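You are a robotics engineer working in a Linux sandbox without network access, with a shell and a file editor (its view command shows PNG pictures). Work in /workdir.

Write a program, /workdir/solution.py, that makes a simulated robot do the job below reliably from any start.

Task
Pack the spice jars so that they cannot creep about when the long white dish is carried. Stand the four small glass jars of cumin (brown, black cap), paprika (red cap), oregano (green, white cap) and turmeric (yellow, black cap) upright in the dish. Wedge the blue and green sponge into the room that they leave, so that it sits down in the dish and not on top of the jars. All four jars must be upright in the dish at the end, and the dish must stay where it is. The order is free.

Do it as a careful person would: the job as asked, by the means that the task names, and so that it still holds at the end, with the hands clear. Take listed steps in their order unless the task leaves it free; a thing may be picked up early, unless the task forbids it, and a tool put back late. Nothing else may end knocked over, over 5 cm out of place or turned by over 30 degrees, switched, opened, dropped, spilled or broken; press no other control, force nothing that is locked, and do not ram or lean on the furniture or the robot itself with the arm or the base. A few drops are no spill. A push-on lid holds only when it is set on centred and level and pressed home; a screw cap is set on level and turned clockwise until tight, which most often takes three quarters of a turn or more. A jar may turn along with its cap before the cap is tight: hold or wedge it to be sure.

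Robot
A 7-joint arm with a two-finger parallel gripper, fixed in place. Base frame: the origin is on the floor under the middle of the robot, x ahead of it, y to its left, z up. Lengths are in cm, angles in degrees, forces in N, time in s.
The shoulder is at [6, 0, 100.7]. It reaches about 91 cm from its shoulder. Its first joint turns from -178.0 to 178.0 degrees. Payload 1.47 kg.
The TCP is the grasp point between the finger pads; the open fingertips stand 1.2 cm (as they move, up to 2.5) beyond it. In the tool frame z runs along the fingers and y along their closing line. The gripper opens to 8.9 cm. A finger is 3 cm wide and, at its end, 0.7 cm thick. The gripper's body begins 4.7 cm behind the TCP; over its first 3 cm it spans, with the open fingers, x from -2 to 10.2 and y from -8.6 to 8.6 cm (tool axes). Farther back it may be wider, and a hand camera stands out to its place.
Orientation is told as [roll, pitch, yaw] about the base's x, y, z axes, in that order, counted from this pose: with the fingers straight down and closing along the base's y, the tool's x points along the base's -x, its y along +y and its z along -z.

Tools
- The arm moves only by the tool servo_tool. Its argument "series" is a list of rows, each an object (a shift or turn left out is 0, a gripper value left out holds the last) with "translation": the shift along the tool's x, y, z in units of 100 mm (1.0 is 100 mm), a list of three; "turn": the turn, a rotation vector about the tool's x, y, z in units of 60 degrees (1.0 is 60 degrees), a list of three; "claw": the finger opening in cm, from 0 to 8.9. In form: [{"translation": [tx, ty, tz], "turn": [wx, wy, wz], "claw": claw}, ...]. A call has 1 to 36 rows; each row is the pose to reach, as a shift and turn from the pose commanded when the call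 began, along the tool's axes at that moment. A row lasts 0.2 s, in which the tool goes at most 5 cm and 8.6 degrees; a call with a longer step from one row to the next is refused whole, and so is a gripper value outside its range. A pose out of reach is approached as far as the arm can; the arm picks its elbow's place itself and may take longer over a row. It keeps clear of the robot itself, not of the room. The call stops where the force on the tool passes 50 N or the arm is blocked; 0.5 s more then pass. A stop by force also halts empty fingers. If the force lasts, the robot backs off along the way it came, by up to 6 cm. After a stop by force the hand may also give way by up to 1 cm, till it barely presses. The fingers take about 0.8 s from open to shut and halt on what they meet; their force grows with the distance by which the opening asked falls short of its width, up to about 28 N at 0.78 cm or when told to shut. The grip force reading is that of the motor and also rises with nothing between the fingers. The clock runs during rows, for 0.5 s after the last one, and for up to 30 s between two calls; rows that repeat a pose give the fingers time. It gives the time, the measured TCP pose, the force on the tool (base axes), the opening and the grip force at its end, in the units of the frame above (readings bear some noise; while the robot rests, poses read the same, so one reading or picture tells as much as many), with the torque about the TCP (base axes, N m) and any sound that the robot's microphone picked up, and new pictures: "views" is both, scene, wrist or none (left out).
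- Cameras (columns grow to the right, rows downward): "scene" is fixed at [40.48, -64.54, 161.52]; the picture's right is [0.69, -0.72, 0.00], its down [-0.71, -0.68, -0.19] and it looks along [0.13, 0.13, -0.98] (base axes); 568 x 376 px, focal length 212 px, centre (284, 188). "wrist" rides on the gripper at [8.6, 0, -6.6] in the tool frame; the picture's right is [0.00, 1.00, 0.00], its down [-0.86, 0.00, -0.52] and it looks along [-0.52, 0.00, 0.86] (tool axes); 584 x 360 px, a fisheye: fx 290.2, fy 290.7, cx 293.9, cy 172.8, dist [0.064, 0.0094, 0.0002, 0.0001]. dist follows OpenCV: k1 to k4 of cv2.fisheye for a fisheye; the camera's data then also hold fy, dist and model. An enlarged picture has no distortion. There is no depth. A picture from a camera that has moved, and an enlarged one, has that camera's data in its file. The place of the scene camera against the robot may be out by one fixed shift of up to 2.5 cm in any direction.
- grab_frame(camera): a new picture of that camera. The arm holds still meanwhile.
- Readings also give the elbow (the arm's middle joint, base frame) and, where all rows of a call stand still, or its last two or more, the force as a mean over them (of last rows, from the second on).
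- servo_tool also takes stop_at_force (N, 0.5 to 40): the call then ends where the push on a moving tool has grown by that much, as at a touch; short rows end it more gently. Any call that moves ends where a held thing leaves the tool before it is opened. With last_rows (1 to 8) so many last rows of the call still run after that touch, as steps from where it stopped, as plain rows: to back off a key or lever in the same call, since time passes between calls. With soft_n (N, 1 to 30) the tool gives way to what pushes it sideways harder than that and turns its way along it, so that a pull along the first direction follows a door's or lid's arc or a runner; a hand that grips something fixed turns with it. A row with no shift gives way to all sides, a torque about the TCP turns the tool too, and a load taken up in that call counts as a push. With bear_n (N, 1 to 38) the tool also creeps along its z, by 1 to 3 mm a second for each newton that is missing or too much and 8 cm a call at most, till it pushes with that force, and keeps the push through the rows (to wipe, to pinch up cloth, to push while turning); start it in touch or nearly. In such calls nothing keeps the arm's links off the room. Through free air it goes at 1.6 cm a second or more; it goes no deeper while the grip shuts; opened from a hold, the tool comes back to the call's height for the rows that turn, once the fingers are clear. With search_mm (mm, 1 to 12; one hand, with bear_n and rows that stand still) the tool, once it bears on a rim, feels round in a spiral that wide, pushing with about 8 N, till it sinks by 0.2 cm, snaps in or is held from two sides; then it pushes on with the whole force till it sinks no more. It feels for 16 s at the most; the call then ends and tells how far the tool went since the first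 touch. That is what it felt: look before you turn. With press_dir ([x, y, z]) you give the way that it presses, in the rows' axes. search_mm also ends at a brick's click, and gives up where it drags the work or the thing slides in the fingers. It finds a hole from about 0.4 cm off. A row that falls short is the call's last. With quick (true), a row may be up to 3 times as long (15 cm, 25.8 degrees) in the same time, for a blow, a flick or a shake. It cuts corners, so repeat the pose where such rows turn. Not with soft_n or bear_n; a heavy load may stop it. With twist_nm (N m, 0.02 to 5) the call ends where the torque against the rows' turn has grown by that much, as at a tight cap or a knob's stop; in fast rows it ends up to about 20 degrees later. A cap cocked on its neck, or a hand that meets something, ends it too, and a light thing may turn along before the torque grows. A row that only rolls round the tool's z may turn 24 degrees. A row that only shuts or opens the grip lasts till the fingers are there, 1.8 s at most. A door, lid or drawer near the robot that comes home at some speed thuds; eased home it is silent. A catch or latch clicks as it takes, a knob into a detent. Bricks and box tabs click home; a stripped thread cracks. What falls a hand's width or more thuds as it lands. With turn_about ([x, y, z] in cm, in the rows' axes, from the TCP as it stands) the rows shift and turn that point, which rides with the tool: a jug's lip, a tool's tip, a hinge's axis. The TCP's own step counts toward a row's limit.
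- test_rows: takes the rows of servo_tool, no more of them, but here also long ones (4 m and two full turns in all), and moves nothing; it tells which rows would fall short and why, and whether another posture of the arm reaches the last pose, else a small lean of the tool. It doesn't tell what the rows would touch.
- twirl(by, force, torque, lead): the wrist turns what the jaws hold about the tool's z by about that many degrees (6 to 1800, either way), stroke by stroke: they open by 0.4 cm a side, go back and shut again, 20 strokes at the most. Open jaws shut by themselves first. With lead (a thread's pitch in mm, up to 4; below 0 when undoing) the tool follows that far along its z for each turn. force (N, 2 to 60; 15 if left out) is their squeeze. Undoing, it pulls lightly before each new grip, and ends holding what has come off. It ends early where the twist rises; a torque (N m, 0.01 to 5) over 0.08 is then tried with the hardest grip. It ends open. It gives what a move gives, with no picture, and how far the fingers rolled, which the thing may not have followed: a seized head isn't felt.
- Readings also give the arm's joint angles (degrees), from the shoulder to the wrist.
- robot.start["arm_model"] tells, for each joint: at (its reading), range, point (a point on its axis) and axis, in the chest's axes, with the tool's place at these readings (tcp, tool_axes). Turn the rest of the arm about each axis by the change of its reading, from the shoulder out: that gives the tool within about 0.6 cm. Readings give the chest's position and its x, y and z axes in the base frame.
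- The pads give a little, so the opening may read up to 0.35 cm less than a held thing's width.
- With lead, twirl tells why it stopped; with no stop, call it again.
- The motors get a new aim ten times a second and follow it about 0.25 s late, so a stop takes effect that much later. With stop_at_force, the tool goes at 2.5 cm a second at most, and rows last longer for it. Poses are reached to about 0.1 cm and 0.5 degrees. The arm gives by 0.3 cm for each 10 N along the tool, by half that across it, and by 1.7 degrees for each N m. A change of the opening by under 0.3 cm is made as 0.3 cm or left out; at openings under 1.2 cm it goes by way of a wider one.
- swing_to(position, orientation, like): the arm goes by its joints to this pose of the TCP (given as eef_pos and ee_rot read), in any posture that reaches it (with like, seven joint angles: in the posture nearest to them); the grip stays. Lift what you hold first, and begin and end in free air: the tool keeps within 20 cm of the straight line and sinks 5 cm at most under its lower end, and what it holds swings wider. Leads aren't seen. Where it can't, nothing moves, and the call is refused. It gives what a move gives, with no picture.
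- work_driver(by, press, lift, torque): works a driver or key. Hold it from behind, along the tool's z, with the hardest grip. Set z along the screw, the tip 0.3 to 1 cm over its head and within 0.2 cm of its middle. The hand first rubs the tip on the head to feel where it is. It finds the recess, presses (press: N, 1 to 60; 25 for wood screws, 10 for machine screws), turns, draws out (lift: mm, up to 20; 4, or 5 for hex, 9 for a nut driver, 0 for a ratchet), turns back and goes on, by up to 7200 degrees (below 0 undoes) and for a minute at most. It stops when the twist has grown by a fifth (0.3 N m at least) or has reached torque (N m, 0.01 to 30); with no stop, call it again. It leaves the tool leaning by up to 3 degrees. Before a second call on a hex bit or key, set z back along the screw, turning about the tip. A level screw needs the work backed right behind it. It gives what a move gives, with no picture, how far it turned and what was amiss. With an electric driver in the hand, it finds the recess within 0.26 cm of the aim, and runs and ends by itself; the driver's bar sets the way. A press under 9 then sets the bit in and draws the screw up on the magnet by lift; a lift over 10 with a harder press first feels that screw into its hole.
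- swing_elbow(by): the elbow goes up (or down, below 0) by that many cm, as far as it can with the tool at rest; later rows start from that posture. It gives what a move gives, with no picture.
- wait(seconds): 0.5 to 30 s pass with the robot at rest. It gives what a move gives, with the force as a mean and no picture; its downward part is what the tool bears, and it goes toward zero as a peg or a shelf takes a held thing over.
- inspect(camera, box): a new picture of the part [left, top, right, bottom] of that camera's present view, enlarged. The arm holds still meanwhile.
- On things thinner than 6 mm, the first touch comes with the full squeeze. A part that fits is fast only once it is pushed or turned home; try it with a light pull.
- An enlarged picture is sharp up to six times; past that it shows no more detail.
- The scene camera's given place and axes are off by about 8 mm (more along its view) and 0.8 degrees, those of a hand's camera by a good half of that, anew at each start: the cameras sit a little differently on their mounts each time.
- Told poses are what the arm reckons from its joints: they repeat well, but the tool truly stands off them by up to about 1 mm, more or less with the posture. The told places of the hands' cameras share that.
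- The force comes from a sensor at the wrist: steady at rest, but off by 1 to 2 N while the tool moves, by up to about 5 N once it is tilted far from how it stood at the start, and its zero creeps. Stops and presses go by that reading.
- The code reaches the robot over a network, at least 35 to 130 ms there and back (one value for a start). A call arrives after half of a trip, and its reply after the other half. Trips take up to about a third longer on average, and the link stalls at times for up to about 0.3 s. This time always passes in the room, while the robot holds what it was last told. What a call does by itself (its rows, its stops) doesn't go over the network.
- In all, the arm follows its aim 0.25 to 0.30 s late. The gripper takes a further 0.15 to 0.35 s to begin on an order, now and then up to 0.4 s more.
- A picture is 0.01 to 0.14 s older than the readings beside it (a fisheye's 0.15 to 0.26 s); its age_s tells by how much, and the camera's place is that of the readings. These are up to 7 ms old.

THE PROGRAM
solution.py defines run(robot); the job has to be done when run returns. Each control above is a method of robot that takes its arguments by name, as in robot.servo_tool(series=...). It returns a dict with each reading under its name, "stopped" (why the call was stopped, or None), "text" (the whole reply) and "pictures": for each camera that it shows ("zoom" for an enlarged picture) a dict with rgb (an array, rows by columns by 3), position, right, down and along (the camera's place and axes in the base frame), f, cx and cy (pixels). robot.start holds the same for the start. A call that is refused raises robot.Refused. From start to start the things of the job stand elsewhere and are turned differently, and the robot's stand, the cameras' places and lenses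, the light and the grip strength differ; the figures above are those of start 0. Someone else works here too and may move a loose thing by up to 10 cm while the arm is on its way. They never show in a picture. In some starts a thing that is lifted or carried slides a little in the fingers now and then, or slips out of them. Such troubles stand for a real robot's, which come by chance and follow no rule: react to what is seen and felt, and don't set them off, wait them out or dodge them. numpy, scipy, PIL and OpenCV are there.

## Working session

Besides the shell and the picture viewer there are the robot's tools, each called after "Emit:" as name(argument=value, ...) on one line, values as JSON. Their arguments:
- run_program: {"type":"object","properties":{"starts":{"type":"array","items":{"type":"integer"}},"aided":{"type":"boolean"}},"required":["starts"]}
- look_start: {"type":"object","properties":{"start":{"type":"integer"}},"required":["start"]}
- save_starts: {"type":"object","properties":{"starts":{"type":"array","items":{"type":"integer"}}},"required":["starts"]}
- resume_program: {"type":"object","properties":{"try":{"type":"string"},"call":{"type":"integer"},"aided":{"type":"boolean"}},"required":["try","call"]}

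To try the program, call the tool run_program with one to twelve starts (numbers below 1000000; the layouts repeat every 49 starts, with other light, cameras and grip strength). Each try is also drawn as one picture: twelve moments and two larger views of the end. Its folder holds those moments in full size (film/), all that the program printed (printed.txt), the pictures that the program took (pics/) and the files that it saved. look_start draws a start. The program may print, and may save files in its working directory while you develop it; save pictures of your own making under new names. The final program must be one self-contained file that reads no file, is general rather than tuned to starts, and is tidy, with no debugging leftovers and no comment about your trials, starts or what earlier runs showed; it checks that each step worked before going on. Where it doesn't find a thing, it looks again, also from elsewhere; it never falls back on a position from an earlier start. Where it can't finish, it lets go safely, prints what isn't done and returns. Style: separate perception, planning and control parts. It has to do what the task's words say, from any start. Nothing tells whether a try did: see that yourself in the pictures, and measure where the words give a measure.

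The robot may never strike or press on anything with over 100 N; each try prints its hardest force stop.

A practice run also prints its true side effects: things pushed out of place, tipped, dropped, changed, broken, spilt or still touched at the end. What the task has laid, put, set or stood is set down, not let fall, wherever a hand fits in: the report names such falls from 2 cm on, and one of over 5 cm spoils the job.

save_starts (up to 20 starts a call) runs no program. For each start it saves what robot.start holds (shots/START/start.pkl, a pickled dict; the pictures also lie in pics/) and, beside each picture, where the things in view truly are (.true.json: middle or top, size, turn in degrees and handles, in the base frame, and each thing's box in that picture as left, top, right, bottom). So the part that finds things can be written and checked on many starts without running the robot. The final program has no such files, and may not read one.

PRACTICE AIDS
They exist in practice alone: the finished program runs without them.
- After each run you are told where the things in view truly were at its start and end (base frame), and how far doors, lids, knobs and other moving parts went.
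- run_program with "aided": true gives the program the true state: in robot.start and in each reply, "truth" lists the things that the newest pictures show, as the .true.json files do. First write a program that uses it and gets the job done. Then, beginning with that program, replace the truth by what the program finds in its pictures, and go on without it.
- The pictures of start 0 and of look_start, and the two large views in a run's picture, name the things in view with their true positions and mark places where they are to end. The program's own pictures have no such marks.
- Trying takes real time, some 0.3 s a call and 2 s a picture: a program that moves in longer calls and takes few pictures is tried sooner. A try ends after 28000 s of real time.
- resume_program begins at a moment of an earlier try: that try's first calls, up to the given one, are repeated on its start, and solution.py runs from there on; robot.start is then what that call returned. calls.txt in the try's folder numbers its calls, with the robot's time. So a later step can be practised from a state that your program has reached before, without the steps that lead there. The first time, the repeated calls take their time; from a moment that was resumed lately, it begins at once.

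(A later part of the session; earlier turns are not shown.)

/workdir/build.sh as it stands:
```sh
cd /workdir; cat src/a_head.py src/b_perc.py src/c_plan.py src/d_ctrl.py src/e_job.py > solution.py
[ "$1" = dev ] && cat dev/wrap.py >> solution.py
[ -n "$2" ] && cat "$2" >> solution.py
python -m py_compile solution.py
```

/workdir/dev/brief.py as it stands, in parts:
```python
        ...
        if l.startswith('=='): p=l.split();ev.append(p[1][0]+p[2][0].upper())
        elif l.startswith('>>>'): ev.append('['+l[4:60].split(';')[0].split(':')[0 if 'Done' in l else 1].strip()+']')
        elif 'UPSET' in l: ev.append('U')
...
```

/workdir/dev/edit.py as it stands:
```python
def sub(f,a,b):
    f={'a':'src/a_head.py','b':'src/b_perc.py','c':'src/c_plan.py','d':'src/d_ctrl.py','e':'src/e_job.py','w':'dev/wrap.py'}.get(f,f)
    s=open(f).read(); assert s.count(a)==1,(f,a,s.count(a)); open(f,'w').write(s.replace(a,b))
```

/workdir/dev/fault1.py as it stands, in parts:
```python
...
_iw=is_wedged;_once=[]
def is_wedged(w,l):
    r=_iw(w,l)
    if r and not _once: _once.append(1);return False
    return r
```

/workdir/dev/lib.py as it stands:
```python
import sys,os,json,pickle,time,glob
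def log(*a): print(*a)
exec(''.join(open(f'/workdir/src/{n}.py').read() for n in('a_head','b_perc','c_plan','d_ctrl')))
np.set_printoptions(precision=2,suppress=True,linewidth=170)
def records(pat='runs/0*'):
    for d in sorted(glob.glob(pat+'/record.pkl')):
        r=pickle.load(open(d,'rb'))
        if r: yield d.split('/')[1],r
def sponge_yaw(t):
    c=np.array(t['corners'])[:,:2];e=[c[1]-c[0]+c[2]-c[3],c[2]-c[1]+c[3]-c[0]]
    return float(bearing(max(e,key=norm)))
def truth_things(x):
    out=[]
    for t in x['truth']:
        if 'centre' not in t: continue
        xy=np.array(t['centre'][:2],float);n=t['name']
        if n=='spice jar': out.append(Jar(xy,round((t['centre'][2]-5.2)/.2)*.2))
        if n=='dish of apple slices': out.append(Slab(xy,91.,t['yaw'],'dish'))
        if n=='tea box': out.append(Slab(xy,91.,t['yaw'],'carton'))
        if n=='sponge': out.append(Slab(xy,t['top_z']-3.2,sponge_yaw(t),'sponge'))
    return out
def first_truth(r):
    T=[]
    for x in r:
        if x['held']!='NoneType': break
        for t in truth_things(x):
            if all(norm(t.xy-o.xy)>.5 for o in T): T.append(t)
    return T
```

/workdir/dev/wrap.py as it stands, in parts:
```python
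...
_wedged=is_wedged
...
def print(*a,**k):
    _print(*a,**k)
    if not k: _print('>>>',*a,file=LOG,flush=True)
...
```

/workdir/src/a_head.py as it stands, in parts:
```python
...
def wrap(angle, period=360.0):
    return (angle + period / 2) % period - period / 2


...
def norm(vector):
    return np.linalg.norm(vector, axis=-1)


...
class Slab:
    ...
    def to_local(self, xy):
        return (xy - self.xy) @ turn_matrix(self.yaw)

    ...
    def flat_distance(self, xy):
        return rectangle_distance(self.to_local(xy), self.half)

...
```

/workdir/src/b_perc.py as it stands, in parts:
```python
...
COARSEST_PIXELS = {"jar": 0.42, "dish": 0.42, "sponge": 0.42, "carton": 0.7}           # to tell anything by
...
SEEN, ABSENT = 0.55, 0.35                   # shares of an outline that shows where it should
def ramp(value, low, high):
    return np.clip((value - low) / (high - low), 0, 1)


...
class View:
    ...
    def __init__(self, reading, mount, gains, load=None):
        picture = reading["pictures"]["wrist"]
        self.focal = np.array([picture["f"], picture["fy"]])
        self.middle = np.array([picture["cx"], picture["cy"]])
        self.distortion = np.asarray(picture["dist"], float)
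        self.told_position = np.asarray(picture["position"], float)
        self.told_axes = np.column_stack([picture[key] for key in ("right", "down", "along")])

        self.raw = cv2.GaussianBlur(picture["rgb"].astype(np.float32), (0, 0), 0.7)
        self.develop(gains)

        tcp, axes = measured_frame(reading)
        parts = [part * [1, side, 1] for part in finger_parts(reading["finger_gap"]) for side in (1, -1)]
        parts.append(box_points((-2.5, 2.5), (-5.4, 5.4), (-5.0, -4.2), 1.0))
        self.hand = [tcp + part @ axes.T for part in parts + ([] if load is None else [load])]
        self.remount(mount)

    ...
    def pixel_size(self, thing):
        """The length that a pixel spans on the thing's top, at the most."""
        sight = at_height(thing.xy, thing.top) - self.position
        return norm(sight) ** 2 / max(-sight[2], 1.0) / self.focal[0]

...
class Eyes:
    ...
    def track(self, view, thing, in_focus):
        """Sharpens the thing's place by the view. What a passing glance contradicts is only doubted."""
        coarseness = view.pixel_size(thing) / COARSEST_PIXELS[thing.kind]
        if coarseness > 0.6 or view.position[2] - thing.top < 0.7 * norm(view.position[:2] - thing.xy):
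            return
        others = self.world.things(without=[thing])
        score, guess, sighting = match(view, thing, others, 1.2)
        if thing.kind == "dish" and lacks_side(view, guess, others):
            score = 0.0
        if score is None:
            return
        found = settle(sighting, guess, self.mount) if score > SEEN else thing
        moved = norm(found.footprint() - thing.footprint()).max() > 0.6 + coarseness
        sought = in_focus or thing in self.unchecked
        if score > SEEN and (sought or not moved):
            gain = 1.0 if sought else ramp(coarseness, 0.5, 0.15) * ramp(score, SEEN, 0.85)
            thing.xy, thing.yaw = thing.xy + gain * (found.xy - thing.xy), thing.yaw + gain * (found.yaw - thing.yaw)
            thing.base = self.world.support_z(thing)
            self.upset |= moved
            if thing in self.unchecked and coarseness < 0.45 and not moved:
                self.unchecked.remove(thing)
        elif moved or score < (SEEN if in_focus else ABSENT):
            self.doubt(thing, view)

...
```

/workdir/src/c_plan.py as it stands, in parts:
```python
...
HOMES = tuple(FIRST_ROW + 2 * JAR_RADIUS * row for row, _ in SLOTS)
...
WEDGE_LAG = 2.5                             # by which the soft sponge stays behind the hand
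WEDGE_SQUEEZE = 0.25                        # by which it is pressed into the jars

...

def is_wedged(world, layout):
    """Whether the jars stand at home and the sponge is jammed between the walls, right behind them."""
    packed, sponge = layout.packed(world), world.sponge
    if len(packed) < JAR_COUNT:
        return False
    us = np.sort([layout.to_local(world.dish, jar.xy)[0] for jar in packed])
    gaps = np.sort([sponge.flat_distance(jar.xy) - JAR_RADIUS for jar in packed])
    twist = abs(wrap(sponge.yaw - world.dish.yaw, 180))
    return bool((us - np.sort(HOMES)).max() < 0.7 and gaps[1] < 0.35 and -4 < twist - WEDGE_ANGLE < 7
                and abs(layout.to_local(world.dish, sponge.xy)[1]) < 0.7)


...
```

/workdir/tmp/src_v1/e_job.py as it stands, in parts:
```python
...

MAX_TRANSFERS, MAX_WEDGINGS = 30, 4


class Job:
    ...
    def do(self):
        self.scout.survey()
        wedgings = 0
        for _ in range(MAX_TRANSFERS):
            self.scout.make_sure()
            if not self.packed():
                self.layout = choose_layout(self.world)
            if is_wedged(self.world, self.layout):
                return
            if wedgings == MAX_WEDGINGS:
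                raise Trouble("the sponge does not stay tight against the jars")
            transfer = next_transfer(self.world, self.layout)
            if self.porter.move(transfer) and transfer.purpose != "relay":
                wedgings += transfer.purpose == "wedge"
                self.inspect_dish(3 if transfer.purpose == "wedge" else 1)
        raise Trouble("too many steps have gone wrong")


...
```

```bash
cd /workdir && sed -i "s/elif l.startswith('>>>'): /elif l.startswith('>>> FAULT'): ev.append('[F]')\n        elif l.startswith('>>>'): /" dev/brief.py && sed -n 1,12p dev/brief.py | cut -c1-160; tail -42 runs/023_start45/dev.log | cut -c1-200
cat > tmp/play.py <<'E'
exec(open('dev/lib.py').read())
rows=[]
for pat in sys.argv[1:]:
  for n,r in records(f'runs/{pat}*'):
    for x in r[::-1]:
        T=truth_things(x) if x['truth'] else []
        d=[t for t in T if t.kind=='dish'];s=[t for t in T if t.kind=='sponge'];J=[t for t in T if t.kind=='jar']
        if d and s and len(J)==4: break
    else: continue
    d,s=d[0],s[0];L=np.array([d.to_local(j.xy) for j in J]);sg=-np.sign(L[:,0].mean());L[:,0]*=sg
    if max(abs(L[:,1]))>4: continue
    lanes=[np.sort(L[L[:,1]*k>0,0]) for k in(1,-1)]
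    if any(len(l)!=2 for l in lanes): continue
    play=[round(l[1]+12.85-3*2.3,2) for l in lanes];g=np.sort([s.flat_distance(j.xy)-2.3 for j in J])[:2]
    rows.append(max(play));print(n[:13],'play',max(play),min(play),'gaps',g,'tw',round(abs(wrap(s.yaw-d.yaw,180)),1)) if max(play)>.35 else 0
print(len(rows),np.percentile(rows,[10,50,90,100]))
E
python tmp/play.py 016 017 018 019 021 023
```

```text
import sys,glob,re
for d in sorted(glob.glob('runs/'+sys.argv[1]+'*')):
    L=open(d+'/dev.log').read().splitlines()
    ev=[]
    for l in L:
        if l.startswith('=='): p=l.split();ev.append(p[1][0]+p[2][0].upper())
        elif l.startswith('>>> FAULT'): ev.append('[F]')
        elif l.startswith('>>>'): ev.append('['+l[4:60].split(';')[0].split(':')[0 if 'Done' in l else 1].strip()+']')
        elif 'UPSET' in l: ev.append('U')
        elif l.startswith('FIND'): ev.append('F')
        elif ' swing ' in l: ev.append('~')
        elif 'REFUSED' in l or 'Traceback' in l: ev.append(l[:80])
see 55 j0.13 j0.12 j0.16 j0.10 d0.42/0.4 | unch []   0.0s
   INHAND sponge [-2.02  0.05  2.68] dz -2.68 tilt None 0.9
  #187 t340 servo n3 p[35.3, 46.59, 96.72] g4.59 gf4.7 F[-0.2, -0.5, -0.5] e127 j[40, 16, 20]  
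  #188 t342 servo n17 p[35.32, 46.65, 95.52] g4.65 gf5.6 F[-0.1, -0.4, 1.2] e127 j[40, 17, 20] stopped in row 9: the force on the tool changed by as much as was asked; the commanded pose now lies on t
>>> Moving the sponge: it did not come down on the ground; trying anew.
  #189 t344 servo n4 p[35.29, 46.57, 98.84] g4.59 gf4.9 F[-0.1, -0.3, -1.1] e128 j[40, 16, 20]  
  #190 t347 servo n11 p[20.7, 31.96, 98.88] g4.59 gf4.6 F[0.2, -0.2, -1.0] e129 j[42, -25, 20]  
  #191 t351 servo n23 p[20.79, 32.03, 95.19] g4.65 gf5.6 F[-0.4, -0.3, 1.1] e130 j[42, -23, 22] stopped in row 20: the force on the tool changed by as much as was asked; the commanded pose now lies on
  #192 t352 servo n3 p[20.77, 32.0, 95.1] g8.88 gf0.1 F[0.0, -0.2, -0.7] e130 j[42, -24, 21]  
  #193 t354 servo n5 p[20.76, 32.01, 97.97] g8.88 gf0.1 F[-0.5, -0.2, -0.6] e129 j[42, -25, 21]  
  #194 t356 servo n4 p[20.73, 31.96, 107.45] g8.88 gf0.2 F[0.0, -0.1, -0.7] e129 j[41, -27, 19]  
  #195 t358 servo n8 p[17.24, 26.21, 114.06] g8.88 gf0.1 F[-1.0, -0.3, 0.2] e119 j[54, -63, 6]  
see 56 j0.12 j0.11 j0.16 j0.10 d0.46/0.4 s0.11/0.3 | unch []  j:0.92 j:0.94 j:0.91 j:0.46 s:1.00 0.1s
STATE [[-10.92, -2.26], [-10.78, 2.55], [-6.06, 2.55], [-4.25, -2.47]] dish [35.89 41.  ] 96.6  False
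== wedge sponge [19.9 31.4 94.9 38.4 -6. ] -> [ 35.2  42.4  95.3 130.1  -6. ] cost 2.4 0.2s
  #196 t360 servo n8 p[20.9, 32.21, 107.5] g8.88 gf0.1 F[-0.2, -0.1, -0.5] e130 j[40, -21, 19]  
see 57 j0.12 j0.11 j0.16 j0.10 d0.46/0.4 s0.15/0.1 | unch []  s:1.00 0.0s
  #197 t366 servo n26 p[19.81, 31.39, 94.86] g8.88 gf0.0 F[0.0, -0.2, -0.8] e130 j[41, -21, 22]  
drop sponge [19.1  30.81]
  #198 t369 servo n3 p[19.91, 31.46, 95.13] g4.68 gf6.0 F[0.0, -0.8, 3.2] e130 j[41, -21, 22]  
  #199 t370 servo n4 p[19.89, 31.38, 98.05] g4.65 gf4.5 F[-0.1, 0.0, -0.8] e130 j[41, -22, 21]  
  #200 t372 servo n8 p[25.73, 41.72, 98.02] g4.65 gf3.9 F[-0.3, -0.1, -0.9] e130 j[42, 3, 24]  
see 58 j0.12 j0.11 j0.16 j0.10 d0.46/0.4 | unch []   0.0s
   INHAND sponge [-0.65  0.01  3.01] dz -2.92 tilt None 0.6
  #201 t375 servo n8 p[35.29, 45.59, 98.03] g4.65 gf4.5 F[0.0, 0.1, -0.5] e127 j[39, 19, 23]  
see 59 j0.12 j0.11 j0.16 j0.10 d0.46/0.4 | unch []   0.0s
   INHAND sponge [-0.68  0.    3.02] dz -2.93 tilt None 0.9
  #202 t378 servo n17 p[35.33, 45.73, 95.72] g4.68 gf5.2 F[-0.3, -0.7, 1.7] e127 j[39, 20, 23] stopped in row 15: the force on the tool changed by as much as was asked; the commanded pose now lies on 
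  #203 t379 servo n1 p[35.3, 45.52, 95.78] g4.65 gf6.0 F[-0.3, 0.9, 1.1] e127 j[39, 19, 23]  
  #204 t384 servo n24 p[35.13, 42.4, 95.75] g4.68 gf5.4 F[-0.1, 1.4, 1.6] e129 j[33, 11, 26]  
  #205 t386 servo n5 p[35.2, 42.44, 95.43] g4.65 gf6.6 F[-0.8, 0.6, 3.4] e128 j[34, 11, 26] stopped in row 5: the force on the tool changed by as much as was asked; the commanded pose now lies on the 
  #206 t388 servo n3 p[35.19, 42.33, 95.28] g8.88 gf0.0 F[0.0, -0.1, -0.9] e128 j[34, 12, 26]  
  #207 t390 servo n5 p[34.95, 42.59, 98.13] g8.88 gf0.1 F[0.3, 0.0, -0.6] e129 j[34, 11, 27]  
  #208 t391 servo n4 p[34.33, 43.37, 107.48] g8.88 gf0.1 F[0.0, -0.4, -0.6] e129 j[35, 11, 28]  
  #209 t395 servo n13 p[33.09, 33.97, 116.44] g8.88 gf0.0 F[-1.2, -0.4, -0.1] e128 j[21, -34, 22]  
see 60 j0.12 j0.14 j0.19 j0.07 d0.27/0.5 s0.21/0.4 c0.18/-0.7 | unch []  j:0.92 j:1.00 j:0.91 j:1.00 c:1.00 s:0.97 d:1.00 0.1s
  #210 t398 servo n13 p[35.44, 38.95, 116.95] g8.88 gf0.1 F[-0.2, -0.3, 0.1] e130 j[33, 4, 12]  
see 61 j0.11 j0.19 j0.21 j0.09 d0.20/0.6 s0.19/0.0 | unch []  j:0.82 j:0.93 j:0.94 j:0.94 s:0.83 d:1.00 0.1s
  #211 t403 servo n23 p[37.33, 37.39, 116.97] g8.88 gf0.0 F[-0.1, 0.2, -0.7] e130 j[30, 4, 30]  
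see 62 j0.13 j0.18 j0.19 j0.12 d0.16/0.5 s0.18/0.1 c0.18/-0.7 | unch []  j:1.00 j:1.00 j:0.79 j:1.00 s:0.96 d:1.00 0.1s
STATE [[-10.54, -2.24], [-10.41, 2.53], [-5.68, 2.52], [-5.33, -2.56]] dish [35.97 40.7 ] 96.5 (array([1.21, 0.09]), np.float64(29.1), array([-0.13, -0.09])) True
>>> Done: the four jars stand in the dish and the sponge is wedged in behind them.
016_start49 play 0.37 0.2 gaps [-0.24 -0.17] tw 29.3
016_start60 play 0.39 0.2 gaps [-0.13 -0.01] tw 31.2
017_start76 play 0.78 0.27 gaps [-0.37 -0.03] tw 26.4
023_start3 play 0.65 0.29 gaps [-0.23 -0.04] tw 27.1
023_start45 play 0.61 0.23 gaps [-0.14 -0.02] tw 28.7
49 [0.05 0.2  0.35 0.78]
```

```bash
cd /workdir && python - <<'E'
import glob,re,numpy as np
from collections import defaultdict
R=defaultdict(list)
for f in sorted(glob.glob('runs/019*/dev.log')+glob.glob('runs/023*/dev.log')+glob.glob('runs/017*/dev.log')):
    L=open(f).read().splitlines();cal=False;last=None
    for i,l in enumerate(L):
        if l.startswith('CAL'): cal=True
        if l.startswith('see') and cal:
            m=re.search(r' d([\d.]+)/(-?[\d.]+)',l)
            if not m: continue
            e=float(m[1]);prev=L[i-1];z=float(re.search(r'p\[[^,]*,[^,]*, ([\d.]+)',prev)[1]) if ' p[' in prev else 0
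            kind='carry' if z<104 else 'hover' if z<109 else 'high'
            if last is not None and e<1 and last<1 and ' d:' in l: R[kind].append((last,e,abs(float(m[2]))))
            last=e
        if l.startswith('== wedge') and last: R['wedge'].append((last,last,0))
for k,v in R.items():
    v=np.array(v);print(k,len(v),'before',v[:,0].mean().round(3),'after',v[:,1].mean().round(3),np.percentile(v[:,1],[90,100]),'yaw',v[:,2].mean().round(2))
E
grep -n -E '^(see|==|>>>)' runs/023_start45/dev.log | sed -n 38,66p | cut -c1-150; grep -n -E '^(see|==|>>>|STATE)' runs/023_start3/dev.log | tail -12 | cut -c1-190
```

```text
high 304 before 0.147 after 0.136 [0.22 0.43] yaw 0.24
hover 100 before 0.144 after 0.153 [0.24 0.46] yaw 0.35
carry 130 before 0.149 after 0.16 [0.271 0.42 ] yaw 0.28
wedge 41 before 0.148 after 0.148 [0.24 0.46] yaw 0.0
147:== pack jar [50.8 17.5 98.6 21.4  0. ] -> [34.7 30.  99.  -3.7  0. ] cost 0.5 0.5s
149:see 33 j0.11 j0.13 j0.11 j0.11 d0.20/0.4 s0.14/0.6 c0.01/-0.0 | unch []  j:1.00 c:0.98 d:1.00 0.1s
154:>>> Moving the jar: it slipped; trying anew.
160:see 34 j0.14 j0.11 j0.11 j0.12 d0.19/0.4 s0.14/0.6 c0.05/0.3 | unch []  j:1.00 j:1.00 c:1.00 d:1.00 0.1s
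162:== pack jar [50.6 18.  98.6 22.   0. ] -> [34.7 30.  99.  -3.7  0. ] cost 0.5 0.6s
164:see 35 j0.14 j0.11 j0.11 j0.13 d0.19/0.4 s0.14/0.6 c0.06/-0.0 | unch []  j:1.00 c:1.00 d:1.00 0.1s
170:see 36 j0.14 j0.11 j0.11 d0.22/0.5 s0.14/0.6 c0.06/-0.0 | unch []  d:1.00 0.0s
176:see 37 j0.14 j0.11 j0.11 d0.23/0.6 s0.14/0.6 c0.06/-0.0 | unch []  d:1.00 0.0s
184:see 38 j0.14 j0.11 j0.11 d0.19/0.5 s0.14/0.6 c0.06/-0.0 | unch []  d:1.00 0.0s
198:see 39 j0.14 j0.11 j0.11 d0.17/0.4 s0.14/0.6 c0.06/-0.0 | unch []  d:1.00 0.0s
202:see 40 j0.14 j0.11 j0.12 d0.17/0.4 s0.14/0.6 c0.06/-0.0 | unch []  j:1.00 d:1.00 0.0s
212:see 41 j0.14 j0.11 j0.15 j0.13 d0.18/0.5 s0.14/0.6 c0.09/-0.1 | unch []  j:1.00 j:0.98 j:1.00 c:1.00 d:1.00 0.1s
214:== pack jar [14.4 46.9 98.6 79.8  0. ] -> [34.2 34.7 99.  95.9  0. ] cost 0.4 0.4s
216:see 42 j0.14 j0.16 j0.15 j0.13 d0.12/0.5 s0.18/0.4 | unch []  j:1.00 s:1.00 d:0.99 0.1s
222:see 43 j0.14 j0.15 j0.13 d0.13/0.5 s0.18/0.4 | unch []  d:1.00 0.0s
227:see 44 j0.14 j0.15 j0.13 d0.13/0.5 s0.17/0.5 c0.09/-0.1 | unch []  s:1.00 0.0s
233:see 45 j0.14 j0.15 j0.13 d0.13/0.5 s0.17/0.6 c0.09/-0.1 | unch []  s:1.00 0.0s
243:see 46 j0.14 j0.16 j0.15 j0.17 d0.12/0.5 s0.16/-0.0 c0.12/-0.2 | unch []  j:1.00 j:0.97 j:1.00 c:1.00 s:1.00 d:1.00 0.1s
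245:== pack jar [39.3 15.2 98.6 24.5  0. ] -> [38.9 37.  99.  48.4  0. ] cost 2.8 1.1s
247:see 47 j0.09 j0.09 j0.10 j0.17 d0.12/0.5 s0.16/-0.0 c0.12/-0.2 | unch []  j:0.98 j:1.00 j:1.00 0.0s
253:see 48 j0.09 j0.10 j0.17 d0.13/0.5 s0.16/-0.0 c0.12/-0.2 | unch []  d:1.00 0.0s
258:see 49 j0.09 j0.10 j0.17 d0.15/0.6 s0.16/-0.0 c0.12/-0.2 | unch []  d:1.00 0.0s
264:see 50 j0.09 j0.10 j0.17 d0.15/0.5 s0.16/-0.0 c0.12/-0.2 | unch []  d:1.00 0.0s
272:see 51 j0.09 j0.10 j0.17 d0.10/0.2 s0.16/-0.0 c0.12/-0.2 | unch []  d:1.00 0.0s
282:see 52 j0.13 j0.12 j0.16 j0.10 d0.10/0.4 s0.14/0.2 c0.17/-0.8 | unch []  j:1.00 j:0.97 j:1.00 j:0.99 c:1.00 s:1.00 d:1.00 0.1s
284:== wedge sponge [20.7 32.  94.8 37.8  0. ] -> [ 34.6  42.9  95.2 130.1   0. ] cost 1.5 0.1s
286:see 53 j0.13 j0.12 j0.16 j0.10 d0.10/0.4 s0.12/-0.0 | unch []  s:1.00 0.0s
292:see 54 j0.13 j0.12 j0.16 j0.10 d0.42/0.4 | unch []  d:1.00 0.0s
295:see 55 j0.13 j0.12 j0.16 j0.10 d0.42/0.4 | unch []   0.0s
244:see 52 j0.12 j0.19 j0.17 j0.23 d0.24/0.9 s0.17/0.1 c0.23/0.5 | unch []  j:0.74 j:0.77 s:1.00 d:1.00 0.1s
245:STATE [[-10.45, -2.45], [-10.36, 2.47], [-5.7, 2.63], [-3.81, -2.58]] dish [ 63.12 -16.46] 63.1  False
246:== wedge sponge [ 46.6 -22.5  94.8 -65.    0. ] -> [ 64.3 -15.4  95.2  29.6   0. ] cost 3.0 0.4s
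248:see 53 j0.13 j0.19 j0.17 j0.19 d0.26/0.7 s0.09/-0.1 | unch []  j:0.97 j:0.78 j:1.00 s:1.00 d:1.00 0.1s
254:see 54 j0.13 j0.19 j0.17 j0.19 d0.26/0.7 | unch []   0.0s
257:see 55 j0.13 j0.19 j0.17 j0.19 d0.26/0.7 | unch []   0.0s
260:see 56 j0.13 j0.19 j0.17 j0.19 d0.26/0.7 | unch []   0.0s
270:see 57 j0.18 j0.27 j0.14 j0.25 d0.24/0.6 s0.19/-0.1 c0.27/0.4 | unch ['s'] UPSET j:0.94 j:0.88 j:0.99 j:0.94 c:1.00 s:0.77 d:1.00 0.1s
272:see 58 j0.17 j0.27 j0.13 j0.21 d0.23/0.6 s0.21/1.0 c0.27/0.4 | unch []  j:0.96 j:0.70 j:1.00 j:0.79 s:0.87 d:1.00 0.1s
274:see 59 j0.22 j0.28 j0.18 j0.21 d0.20/0.8 s0.18/1.1 c0.27/0.4 | unch []  j:1.00 j:1.00 j:1.00 j:0.86 s:1.00 d:1.00 0.1s
275:STATE [[-10.33, -2.47], [-10.32, 2.44], [-5.65, 2.61], [-5.33, -2.5]] dish [ 63.18 -16.52] 63.2 (array([1.23, 0.03]), np.float64(-27.4), array([-0.14, -0.11])) True
276:>>> Done: the four jars stand in the dish and the sponge is wedged in behind them.
```

```bash
cd /workdir && python - <<'E'
exec(open('dev/edit.py').read())
sub('b','''        coarseness = view.pixel_size(thing) / COARSEST_PIXELS[thing.kind]
        if coarseness > 0.6 or view.position[2] - thing.top < 0.7 * norm(view.position[:2] - thing.xy):
            return
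''','''        coarseness = view.pixel_size(thing) / COARSEST_PIXELS[thing.kind]
        steepness = (view.position[2] - thing.top) / max(norm(view.position[:2] - thing.xy), 1.0)
        if coarseness > 0.6 or steepness < 0.7:
            return
''')
sub('b','''            gain = 1.0 if sought else ramp(coarseness, 0.5, 0.15) * ramp(score, SEEN, 0.85)
''','''            quality = ramp(coarseness, 0.5, 0.15) * ramp(score, SEEN, 0.85) * ramp(steepness, 1.0, 2.0)
            gain = 1.0 if sought else 0.0 if view.loaded else quality
''')
sub('b','''        self.hand = [tcp + part @ axes.T for part in parts + ([] if load is None else [load])]
''','''        self.loaded = load is not None
        self.hand = [tcp + part @ axes.T for part in parts + [load] * self.loaded]
''')
sub('c','WEDGE_SQUEEZE = 0.25   ','WEDGE_SQUEEZE = 0.35   ')
sub('c','''def is_wedged(world, layout):
    """Whether the jars stand at home and the sponge is jammed between the walls, right behind them."""''','''def is_wedged(world, layout, play):
    """Whether the jars stand at home, within that play, and the sponge is jammed between the walls behind them."""''')
sub('c','(us - np.sort(HOMES)).max() < 0.7','(us - np.sort(HOMES)).max() < play')
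sub('e','''MAX_TRANSFERS, MAX_WEDGINGS = 30, 4
''','''MAX_TRANSFERS, MAX_WEDGINGS = 30, 4
WANTED_PLAY, MAX_PLAY = 0.45, 0.7       # of the jars: after the first wedging, and after further ones
''')
sub('e','is_wedged(self.world, self.layout):','is_wedged(self.world, self.layout, WANTED_PLAY if wedgings < 2 else MAX_PLAY):')
sub('w','''def is_wedged(w,l):
    r=_wedged(w,l)''','''def is_wedged(w,l,p):
    r=_wedged(w,l,p)''')
E
sh build.sh dev && awk 'length > 120 {print FILENAME": "FNR": "length}' src/*.py
```

```text
(no output)
```

Emit:
run_program(starts=[90,89,101,94,83,125,107,136], aided=true)

```text
start 90: the program ran to its end; ended at 302 s after 140 calls; force stops 0; side effects: none; picture: runs/024_start90/film.png
truly, at the start (base frame, cm): spice jar middle [68.7, 20.4, 96.2], turned -88.0 degrees; slice dish top [65.4, -15.8, 91.4], turned -26.0 degrees; spice jar middle [59.9, -34.4, 96.2], turned -90.0 degrees; spice jar middle [46.0, 17.1, 96.2], turned 94.0 degrees; spice jar middle [38.1, -25.5, 96.2], turned -176.0 degrees; sponge middle [45.7, 1.6, 92.6]; dish of apple slices middle [65.4, -15.8, 91.8], turned -26.0 degrees; lid middle [46.0, 17.1, 100.8], turned 94.0 degrees; lid middle [68.7, 20.4, 100.8], turned -88.0 degrees; lid middle [38.1, -25.5, 100.8], turned -176.0 degrees
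truly, at the end (base frame, cm): spice jar middle [55.0, -13.5, 96.6], turned -121.0 degrees; slice dish top [65.4, -15.8, 91.4], turned -26.0 degrees; spice jar middle [57.0, -9.1, 96.6], turned -8.0 degrees; spice jar middle [61.2, -11.0, 96.6], turned 55.0 degrees; spice jar middle [59.0, -15.6, 96.6], turned 148.0 degrees; sponge middle [66.1, -16.2, 93.0]; dish of apple slices middle [65.4, -15.8, 91.8], turned -26.0 degrees; lid middle [59.0, -15.6, 101.2], turned 148.0 degrees; lid middle [61.2, -11.0, 101.2], turned 55.0 degrees; lid middle [55.0, -13.5, 101.2], turned -121.0 degrees; lid middle [57.0, -9.1, 101.2], turned -8.0 degrees; tea box middle [53.2, -49.8, 94.8], turned -90.0 degrees
Done: the four jars stand in the dish and the sponge is wedged in behind them.

start 89: the program ran to its end; ended at 347 s after 145 calls; force stops 0; side effects: none; picture: runs/024_start89/film.png
truly, at the start (base frame, cm): spice jar middle [55.1, 63.0, 96.2], turned 131.0 degrees; slice dish top [78.8, 31.6, 91.4], turned -136.0 degrees; spice jar middle [80.7, 18.0, 96.2], turned -45.0 degrees; spice jar middle [47.4, 44.8, 96.2], turned 43.0 degrees; spice jar middle [70.3, 11.1, 96.2], turned -42.0 degrees; sponge middle [56.5, 17.9, 92.6]; dish of apple slices middle [78.8, 31.6, 91.8], turned -136.0 degrees; lid middle [47.4, 44.8, 100.8], turned 43.0 degrees; lid middle [55.1, 63.0, 100.8], turned 131.0 degrees
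truly, at the end (base frame, cm): spice jar middle [85.1, 40.7, 96.6], turned 126.0 degrees; slice dish top [79.2, 31.7, 91.4], turned -136.0 degrees; spice jar middle [88.3, 37.1, 96.6], turned -34.0 degrees; spice jar middle [81.5, 37.5, 96.6], turned 13.0 degrees; spice jar middle [85.0, 34.1, 96.6], turned -13.0 degrees; sponge middle [78.6, 31.1, 93.0]; dish of apple slices middle [79.2, 31.7, 91.8], turned -136.0 degrees; lid middle [81.5, 37.5, 101.2], turned 13.0 degrees; lid middle [85.0, 34.1, 101.2], turned -13.0 degrees; lid middle [85.1, 40.7, 101.2], turned 126.0 degrees; lid middle [88.3, 37.1, 101.2], turned -34.0 degrees; tea box middle [86.9, 2.4, 94.8], turned -45.0 degrees
Moving the jar: something is not where it was; trying anew.
Done: the four jars stand in the dish and the sponge is wedged in behind them.

start 101: the program ran to its end; ended at 308 s after 148 calls; force stops 0; side effects: none; picture: runs/024_start101/film.png
truly, at the start (base frame, cm): spice jar middle [62.6, 4.4, 96.2], turned -174.0 degrees; slice dish top [63.3, -16.7, 91.4], turned 63.0 degrees; spice jar middle [51.3, -40.8, 96.2], turned 83.0 degrees; spice jar middle [45.8, 9.8, 96.2], turned -2.0 degrees; spice jar middle [37.4, -35.0, 96.2], turned 89.0 degrees; sponge middle [46.2, -21.7, 92.6]; dish of apple slices middle [63.3, -16.7, 91.8], turned 63.0 degrees; lid middle [37.4, -35.0, 100.8], turned 89.0 degrees; lid middle [51.3, -40.8, 100.8], turned 83.0 degrees; tea box middle [53.1, -54.8, 94.8], turned -90.0 degrees
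truly, at the end (base frame, cm): spice jar middle [60.6, -27.2, 96.6], turned 165.0 degrees; slice dish top [63.3, -16.7, 91.4], turned 63.0 degrees; spice jar middle [56.3, -24.9, 96.6], turned 99.0 degrees; spice jar middle [58.4, -20.6, 96.6], turned -87.0 degrees; spice jar middle [62.9, -23.0, 96.6], turned -172.0 degrees; sponge middle [63.7, -15.9, 93.0]; dish of apple slices middle [63.3, -16.7, 91.8], turned 63.0 degrees; lid middle [58.4, -20.6, 101.2], turned -87.0 degrees; lid middle [62.9, -23.0, 101.2], turned -172.0 degrees; lid middle [56.3, -24.9, 101.2], turned 99.0 degrees; lid middle [60.6, -27.2, 101.2], turned 165.0 degrees; tea box middle [53.1, -54.8, 94.8], turned -90.0 degrees
Moving the jar: it slipped; trying anew.
Moving the jar: it slipped; trying anew.
Done: the four jars stand in the dish and the sponge is wedged in behind them.

start 94: the program ran to its end; ended at 265 s after 137 calls; force stops 0; side effects: none; picture: runs/024_start94/film.png
truly, at the start (base frame, cm): spice jar middle [26.2, 63.3, 96.2], turned 139.0 degrees; slice dish top [36.0, 40.6, 91.4], turned -83.0 degrees; spice jar middle [51.0, 17.5, 96.2], turned 137.0 degrees; spice jar middle [14.5, 46.8, 96.2], turned -45.0 degrees; spice jar middle [39.4, 15.1, 96.2], turned 51.0 degrees; sponge middle [19.3, 30.8, 92.6]; dish of apple slices middle [36.0, 40.6, 91.8], turned -83.0 degrees; lid middle [14.5, 46.8, 100.8], turned -45.0 degrees; lid middle [26.2, 63.3, 100.8], turned 139.0 degrees; lid middle [39.4, 15.1, 100.8], turned 51.0 degrees
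truly, at the end (base frame, cm): spice jar middle [40.0, 30.5, 96.6], turned 109.0 degrees; slice dish top [36.1, 40.6, 91.4], turned -83.0 degrees; spice jar middle [34.9, 29.8, 96.6], turned 111.0 degrees; spice jar middle [34.4, 34.4, 96.6], turned -30.0 degrees; spice jar middle [39.4, 35.0, 96.6], turned 76.0 degrees; sponge middle [36.0, 41.3, 93.0]; dish of apple slices middle [36.1, 40.6, 91.8], turned -83.0 degrees; lid middle [39.4, 35.0, 101.2], turned 76.0 degrees; lid middle [34.4, 34.4, 101.2], turned -30.0 degrees; lid middle [40.0, 30.5, 101.2], turned 109.0 degrees; lid middle [34.9, 29.8, 101.2], turned 111.0 degrees; tea box middle [60.0, 6.5, 94.8], turned -45.0 degrees
Done: the four jars stand in the dish and the sponge is wedged in behind them.

start 83: the program ran to its end; ended at 292 s after 134 calls; force stops 0; side effects: none; picture: runs/024_start83/film.png
truly, at the start (base frame, cm): spice jar middle [35.9, 53.6, 96.2], turned -45.0 degrees; slice dish top [52.7, 43.2, 91.4], turned 40.0 degrees; spice jar middle [53.9, 25.9, 96.2], turned -131.0 degrees; spice jar middle [20.3, 45.2, 96.2], turned 129.0 degrees; spice jar middle [46.8, 13.9, 96.2], turned 42.0 degrees; sponge middle [33.3, 20.4, 92.6]; dish of apple slices middle [52.7, 43.2, 91.8], turned 40.0 degrees; lid middle [46.8, 13.9, 100.8], turned 42.0 degrees; lid middle [53.9, 25.9, 100.8], turned -131.0 degrees; lid middle [20.3, 45.2, 100.8], turned 129.0 degrees; lid middle [35.9, 53.6, 100.8], turned -45.0 degrees; tea box middle [69.8, 3.8, 94.8], turned -45.0 degrees
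truly, at the end (base frame, cm): spice jar middle [46.2, 34.6, 96.6], turned -65.0 degrees; slice dish top [52.7, 43.2, 91.4], turned 40.0 degrees; spice jar middle [43.0, 38.3, 96.6], turned -44.0 degrees; spice jar middle [46.6, 41.4, 96.6], turned 101.0 degrees; spice jar middle [49.9, 37.5, 96.6], turned 25.0 degrees; sponge middle [53.3, 43.7, 93.0]; dish of apple slices middle [52.7, 43.2, 91.8], turned 40.0 degrees; lid middle [49.9, 37.5, 101.2], turned 25.0 degrees; lid middle [46.6, 41.4, 101.2], turned 101.0 degrees; lid middle [46.2, 34.6, 101.2], turned -65.0 degrees; lid middle [43.0, 38.3, 101.2], turned -44.0 degrees
Done: the four jars stand in the dish and the sponge is wedged in behind them.

start 125: the program ran to its end; ended at 289 s after 132 calls; force stops 0; side effects: none; picture: runs/024_start125/film.png
truly, at the start (base frame, cm): spice jar middle [66.2, 9.3, 96.2], turned -90.0 degrees; slice dish top [68.5, -17.0, 91.4], turned -42.0 degrees; spice jar middle [61.6, -34.4, 96.2], turned -90.0 degrees; spice jar middle [58.4, 17.6, 96.2], turned -5.0 degrees; spice jar middle [43.1, -30.6, 96.2], turned -88.0 degrees; sponge middle [45.6, -13.9, 92.6]; dish of apple slices middle [68.5, -17.0, 91.8], turned -42.0 degrees; lid middle [43.1, -30.6, 100.8], turned -88.0 degrees; lid middle [61.6, -34.4, 100.8], turned -90.0 degrees; tea box middle [54.9, -49.8, 94.8], turned -90.0 degrees
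truly, at the end (base frame, cm): spice jar middle [62.2, -8.3, 96.6], turned -67.0 degrees; slice dish top [68.5, -17.0, 91.4], turned -42.0 degrees; spice jar middle [59.1, -12.0, 96.6], turned -71.0 degrees; spice jar middle [65.8, -11.3, 96.6], turned -54.0 degrees; spice jar middle [62.5, -15.1, 96.6], turned -134.0 degrees; sponge middle [69.1, -17.6, 93.0]; dish of apple slices middle [68.5, -17.0, 91.8], turned -42.0 degrees; lid middle [62.5, -15.1, 101.2], turned -134.0 degrees; lid middle [59.1, -12.0, 101.2], turned -71.0 degrees; lid middle [65.8, -11.3, 101.2], turned -54.0 degrees; lid middle [62.2, -8.3, 101.2], turned -67.0 degrees; tea box middle [54.9, -49.8, 94.8], turned -90.0 degrees
Moving the jar: something is not where it was; trying anew.
Done: the four jars stand in the dish and the sponge is wedged in behind them.

start 107: the program ran to its end; ended at 276 s after 133 calls; force stops 0; side effects: none; picture: runs/024_start107/film.png
truly, at the start (base frame, cm): spice jar middle [48.5, 54.7, 96.2], turned -45.0 degrees; slice dish top [63.1, 41.5, 91.4], turned 63.0 degrees; spice jar middle [71.6, 15.4, 96.2], turned -136.0 degrees; spice jar middle [32.5, 40.9, 96.2], turned -52.0 degrees; spice jar middle [56.8, 7.6, 96.2], turned -130.0 degrees; sponge middle [46.7, 27.1, 92.6]; dish of apple slices middle [63.1, 41.5, 91.8], turned 63.0 degrees; lid middle [32.5, 40.9, 100.8], turned -52.0 degrees
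truly, at the end (base frame, cm): spice jar middle [70.4, 49.7, 96.6], turned -64.0 degrees; slice dish top [63.2, 41.6, 91.4], turned 62.0 degrees; spice jar middle [65.9, 51.9, 96.6], turned -132.0 degrees; spice jar middle [68.2, 45.5, 96.6], turned -54.0 degrees; spice jar middle [63.8, 47.8, 96.6], turned -73.0 degrees; sponge middle [62.8, 40.8, 93.0]; dish of apple slices middle [63.2, 41.6, 91.8], turned 62.0 degrees; lid middle [63.8, 47.8, 101.2], turned -73.0 degrees; lid middle [68.2, 45.5, 101.2], turned -54.0 degrees; lid middle [65.9, 51.9, 101.2], turned -132.0 degrees; lid middle [70.4, 49.7, 101.2], turned -64.0 degrees
Done: the four jars stand in the dish and the sponge is wedged in behind them.

start 136: the program ran to its end; ended at 386 s after 158 calls; force stops 0; side effects: none; picture: runs/024_start136/film.png
truly, at the start (base frame, cm): spice jar middle [77.0, -5.7, 96.2], turned -90.0 degrees; slice dish top [76.8, -30.4, 91.4], turned 117.0 degrees; spice jar middle [72.4, -49.4, 96.2], turned -90.0 degrees; spice jar middle [59.0, -12.2, 96.2], turned -7.0 degrees; spice jar middle [49.6, -46.2, 96.2], turned 173.0 degrees; sponge middle [58.7, -35.1, 92.6]; dish of apple slices middle [76.8, -30.4, 91.8], turned 117.0 degrees; lid middle [59.0, -12.2, 100.8], turned -7.0 degrees; lid middle [49.6, -46.2, 100.8], turned 173.0 degrees; lid middle [77.0, -5.7, 100.8], turned -90.0 degrees; lid middle [72.4, -49.4, 100.8], turned -90.0 degrees
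truly, at the end (base frame, cm): spice jar middle [80.0, -41.0, 96.6], turned -103.0 degrees; slice dish top [77.1, -30.6, 91.4], turned 118.0 degrees; spice jar middle [84.2, -38.7, 96.6], turned -79.0 degrees; spice jar middle [82.1, -34.7, 96.6], turned -23.0 degrees; spice jar middle [77.6, -37.0, 96.6], turned 163.0 degrees; sponge middle [76.8, -30.0, 93.0]; dish of apple slices middle [77.1, -30.6, 91.8], turned 118.0 degrees; lid middle [77.6, -37.0, 101.2], turned 163.0 degrees; lid middle [82.1, -34.7, 101.2], turned -23.0 degrees; lid middle [80.0, -41.0, 101.2], turned -103.0 degrees; lid middle [84.2, -38.7, 101.2], turned -79.0 degrees
Done: the four jars stand in the dish and the sponge is wedged in behind them.
```

```bash
cd /workdir && T=$(ls runs | tail -1 | cut -c1-3); python dev/brief.py $T | cut -c1-260; python tmp/play.py $T
```

```text
024_start101 ~ ~ F ~ F ~ F pJ pJ pJ [it slipped] pJ pJ [it slipped] pJ wS [Done] | elbow 123 j3 79 maxerr 0.25 9 (([ 0.91, -0.01]), (-28.2), ([-0.19, -0.11])) True
024_start107 ~ ~ F F ~ F pJ pJ pJ pJ wS U [Done] | elbow 116 j3 48 maxerr 0.45 (([ 0.91, -0.04]), (-30.1), ([-0.17, -0.14])) True
024_start125 ~ ~ F F ~ F pJ pJ pJ pJ U [something is not where it was] pJ wS [Done] | elbow 116 j3 83 maxerr 0.26 .3 (([ 0.79, -0.01]), (29.2), ([-0.21, -0.12])) True
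024_start136 ~ F ~ F ~ U U U F F F F F F ~ F F F F F F F F pJ pJ pJ pJ wS U U wS [Done] | elbow 111 j3 37 maxerr 0.28 .3 (([ 0.72, -0.01]), (30.2), ([-0.12, -0.04])) True
024_start83 ~ ~ F ~ F ~ F pJ pJ pJ ~ pJ rS wS [Done] | elbow 117 j3 65 maxerr 0.2 (([0.78, 0.07]), (29.9), ([-0.19, -0.14])) True
024_start89 ~ ~ F ~ F ~ U U U F F F F ~ F U U U F F pJ U [something is not where it was] pJ pJ pJ ~ pJ wS ~ [Done] | elbow 108 j3 55 maxerr 0.54 (([0.94, 0.07]), (28.7), ([-0.29,  0.  ])) True
024_start90 ~ ~ F ~ F ~ F pJ pJ pJ pJ rS wS [Done] | elbow 120 j3 54 maxerr 0.27 .2 (([ 0.76, -0.03]), (29.9), ([-0.16, -0.11])) True
024_start94 ~ ~ F ~ F ~ F pJ pJ pJ pJ wS [Done] | elbow 121 j3 47 maxerr 0.22 (([0.67, 0.12]), (29.3), ([-0.29, -0.06])) True
8 [0.04 0.17 0.26 0.27]
```

```bash
cd /workdir && cat build.sh && sh build.sh && wc solution.py && grep -n -i -E "truth|pickle|open\(|dev|debug|trial|start [0-9]" solution.py | head -20; python -c "import ast;ast.parse(open('solution.py').read())"
```

```text
cd /workdir; cat src/a_head.py src/b_perc.py src/c_plan.py src/d_ctrl.py src/e_job.py > solution.py
[ "$1" = dev ] && cat dev/wrap.py >> solution.py
[ -n "$2" ] && cat "$2" >> solution.py
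python -m py_compile solution.py
 1747  9812 83637 solution.py
294:        self.develop(gains)
303:    def develop(self, gains):
720:            view.develop(self.gains)
```

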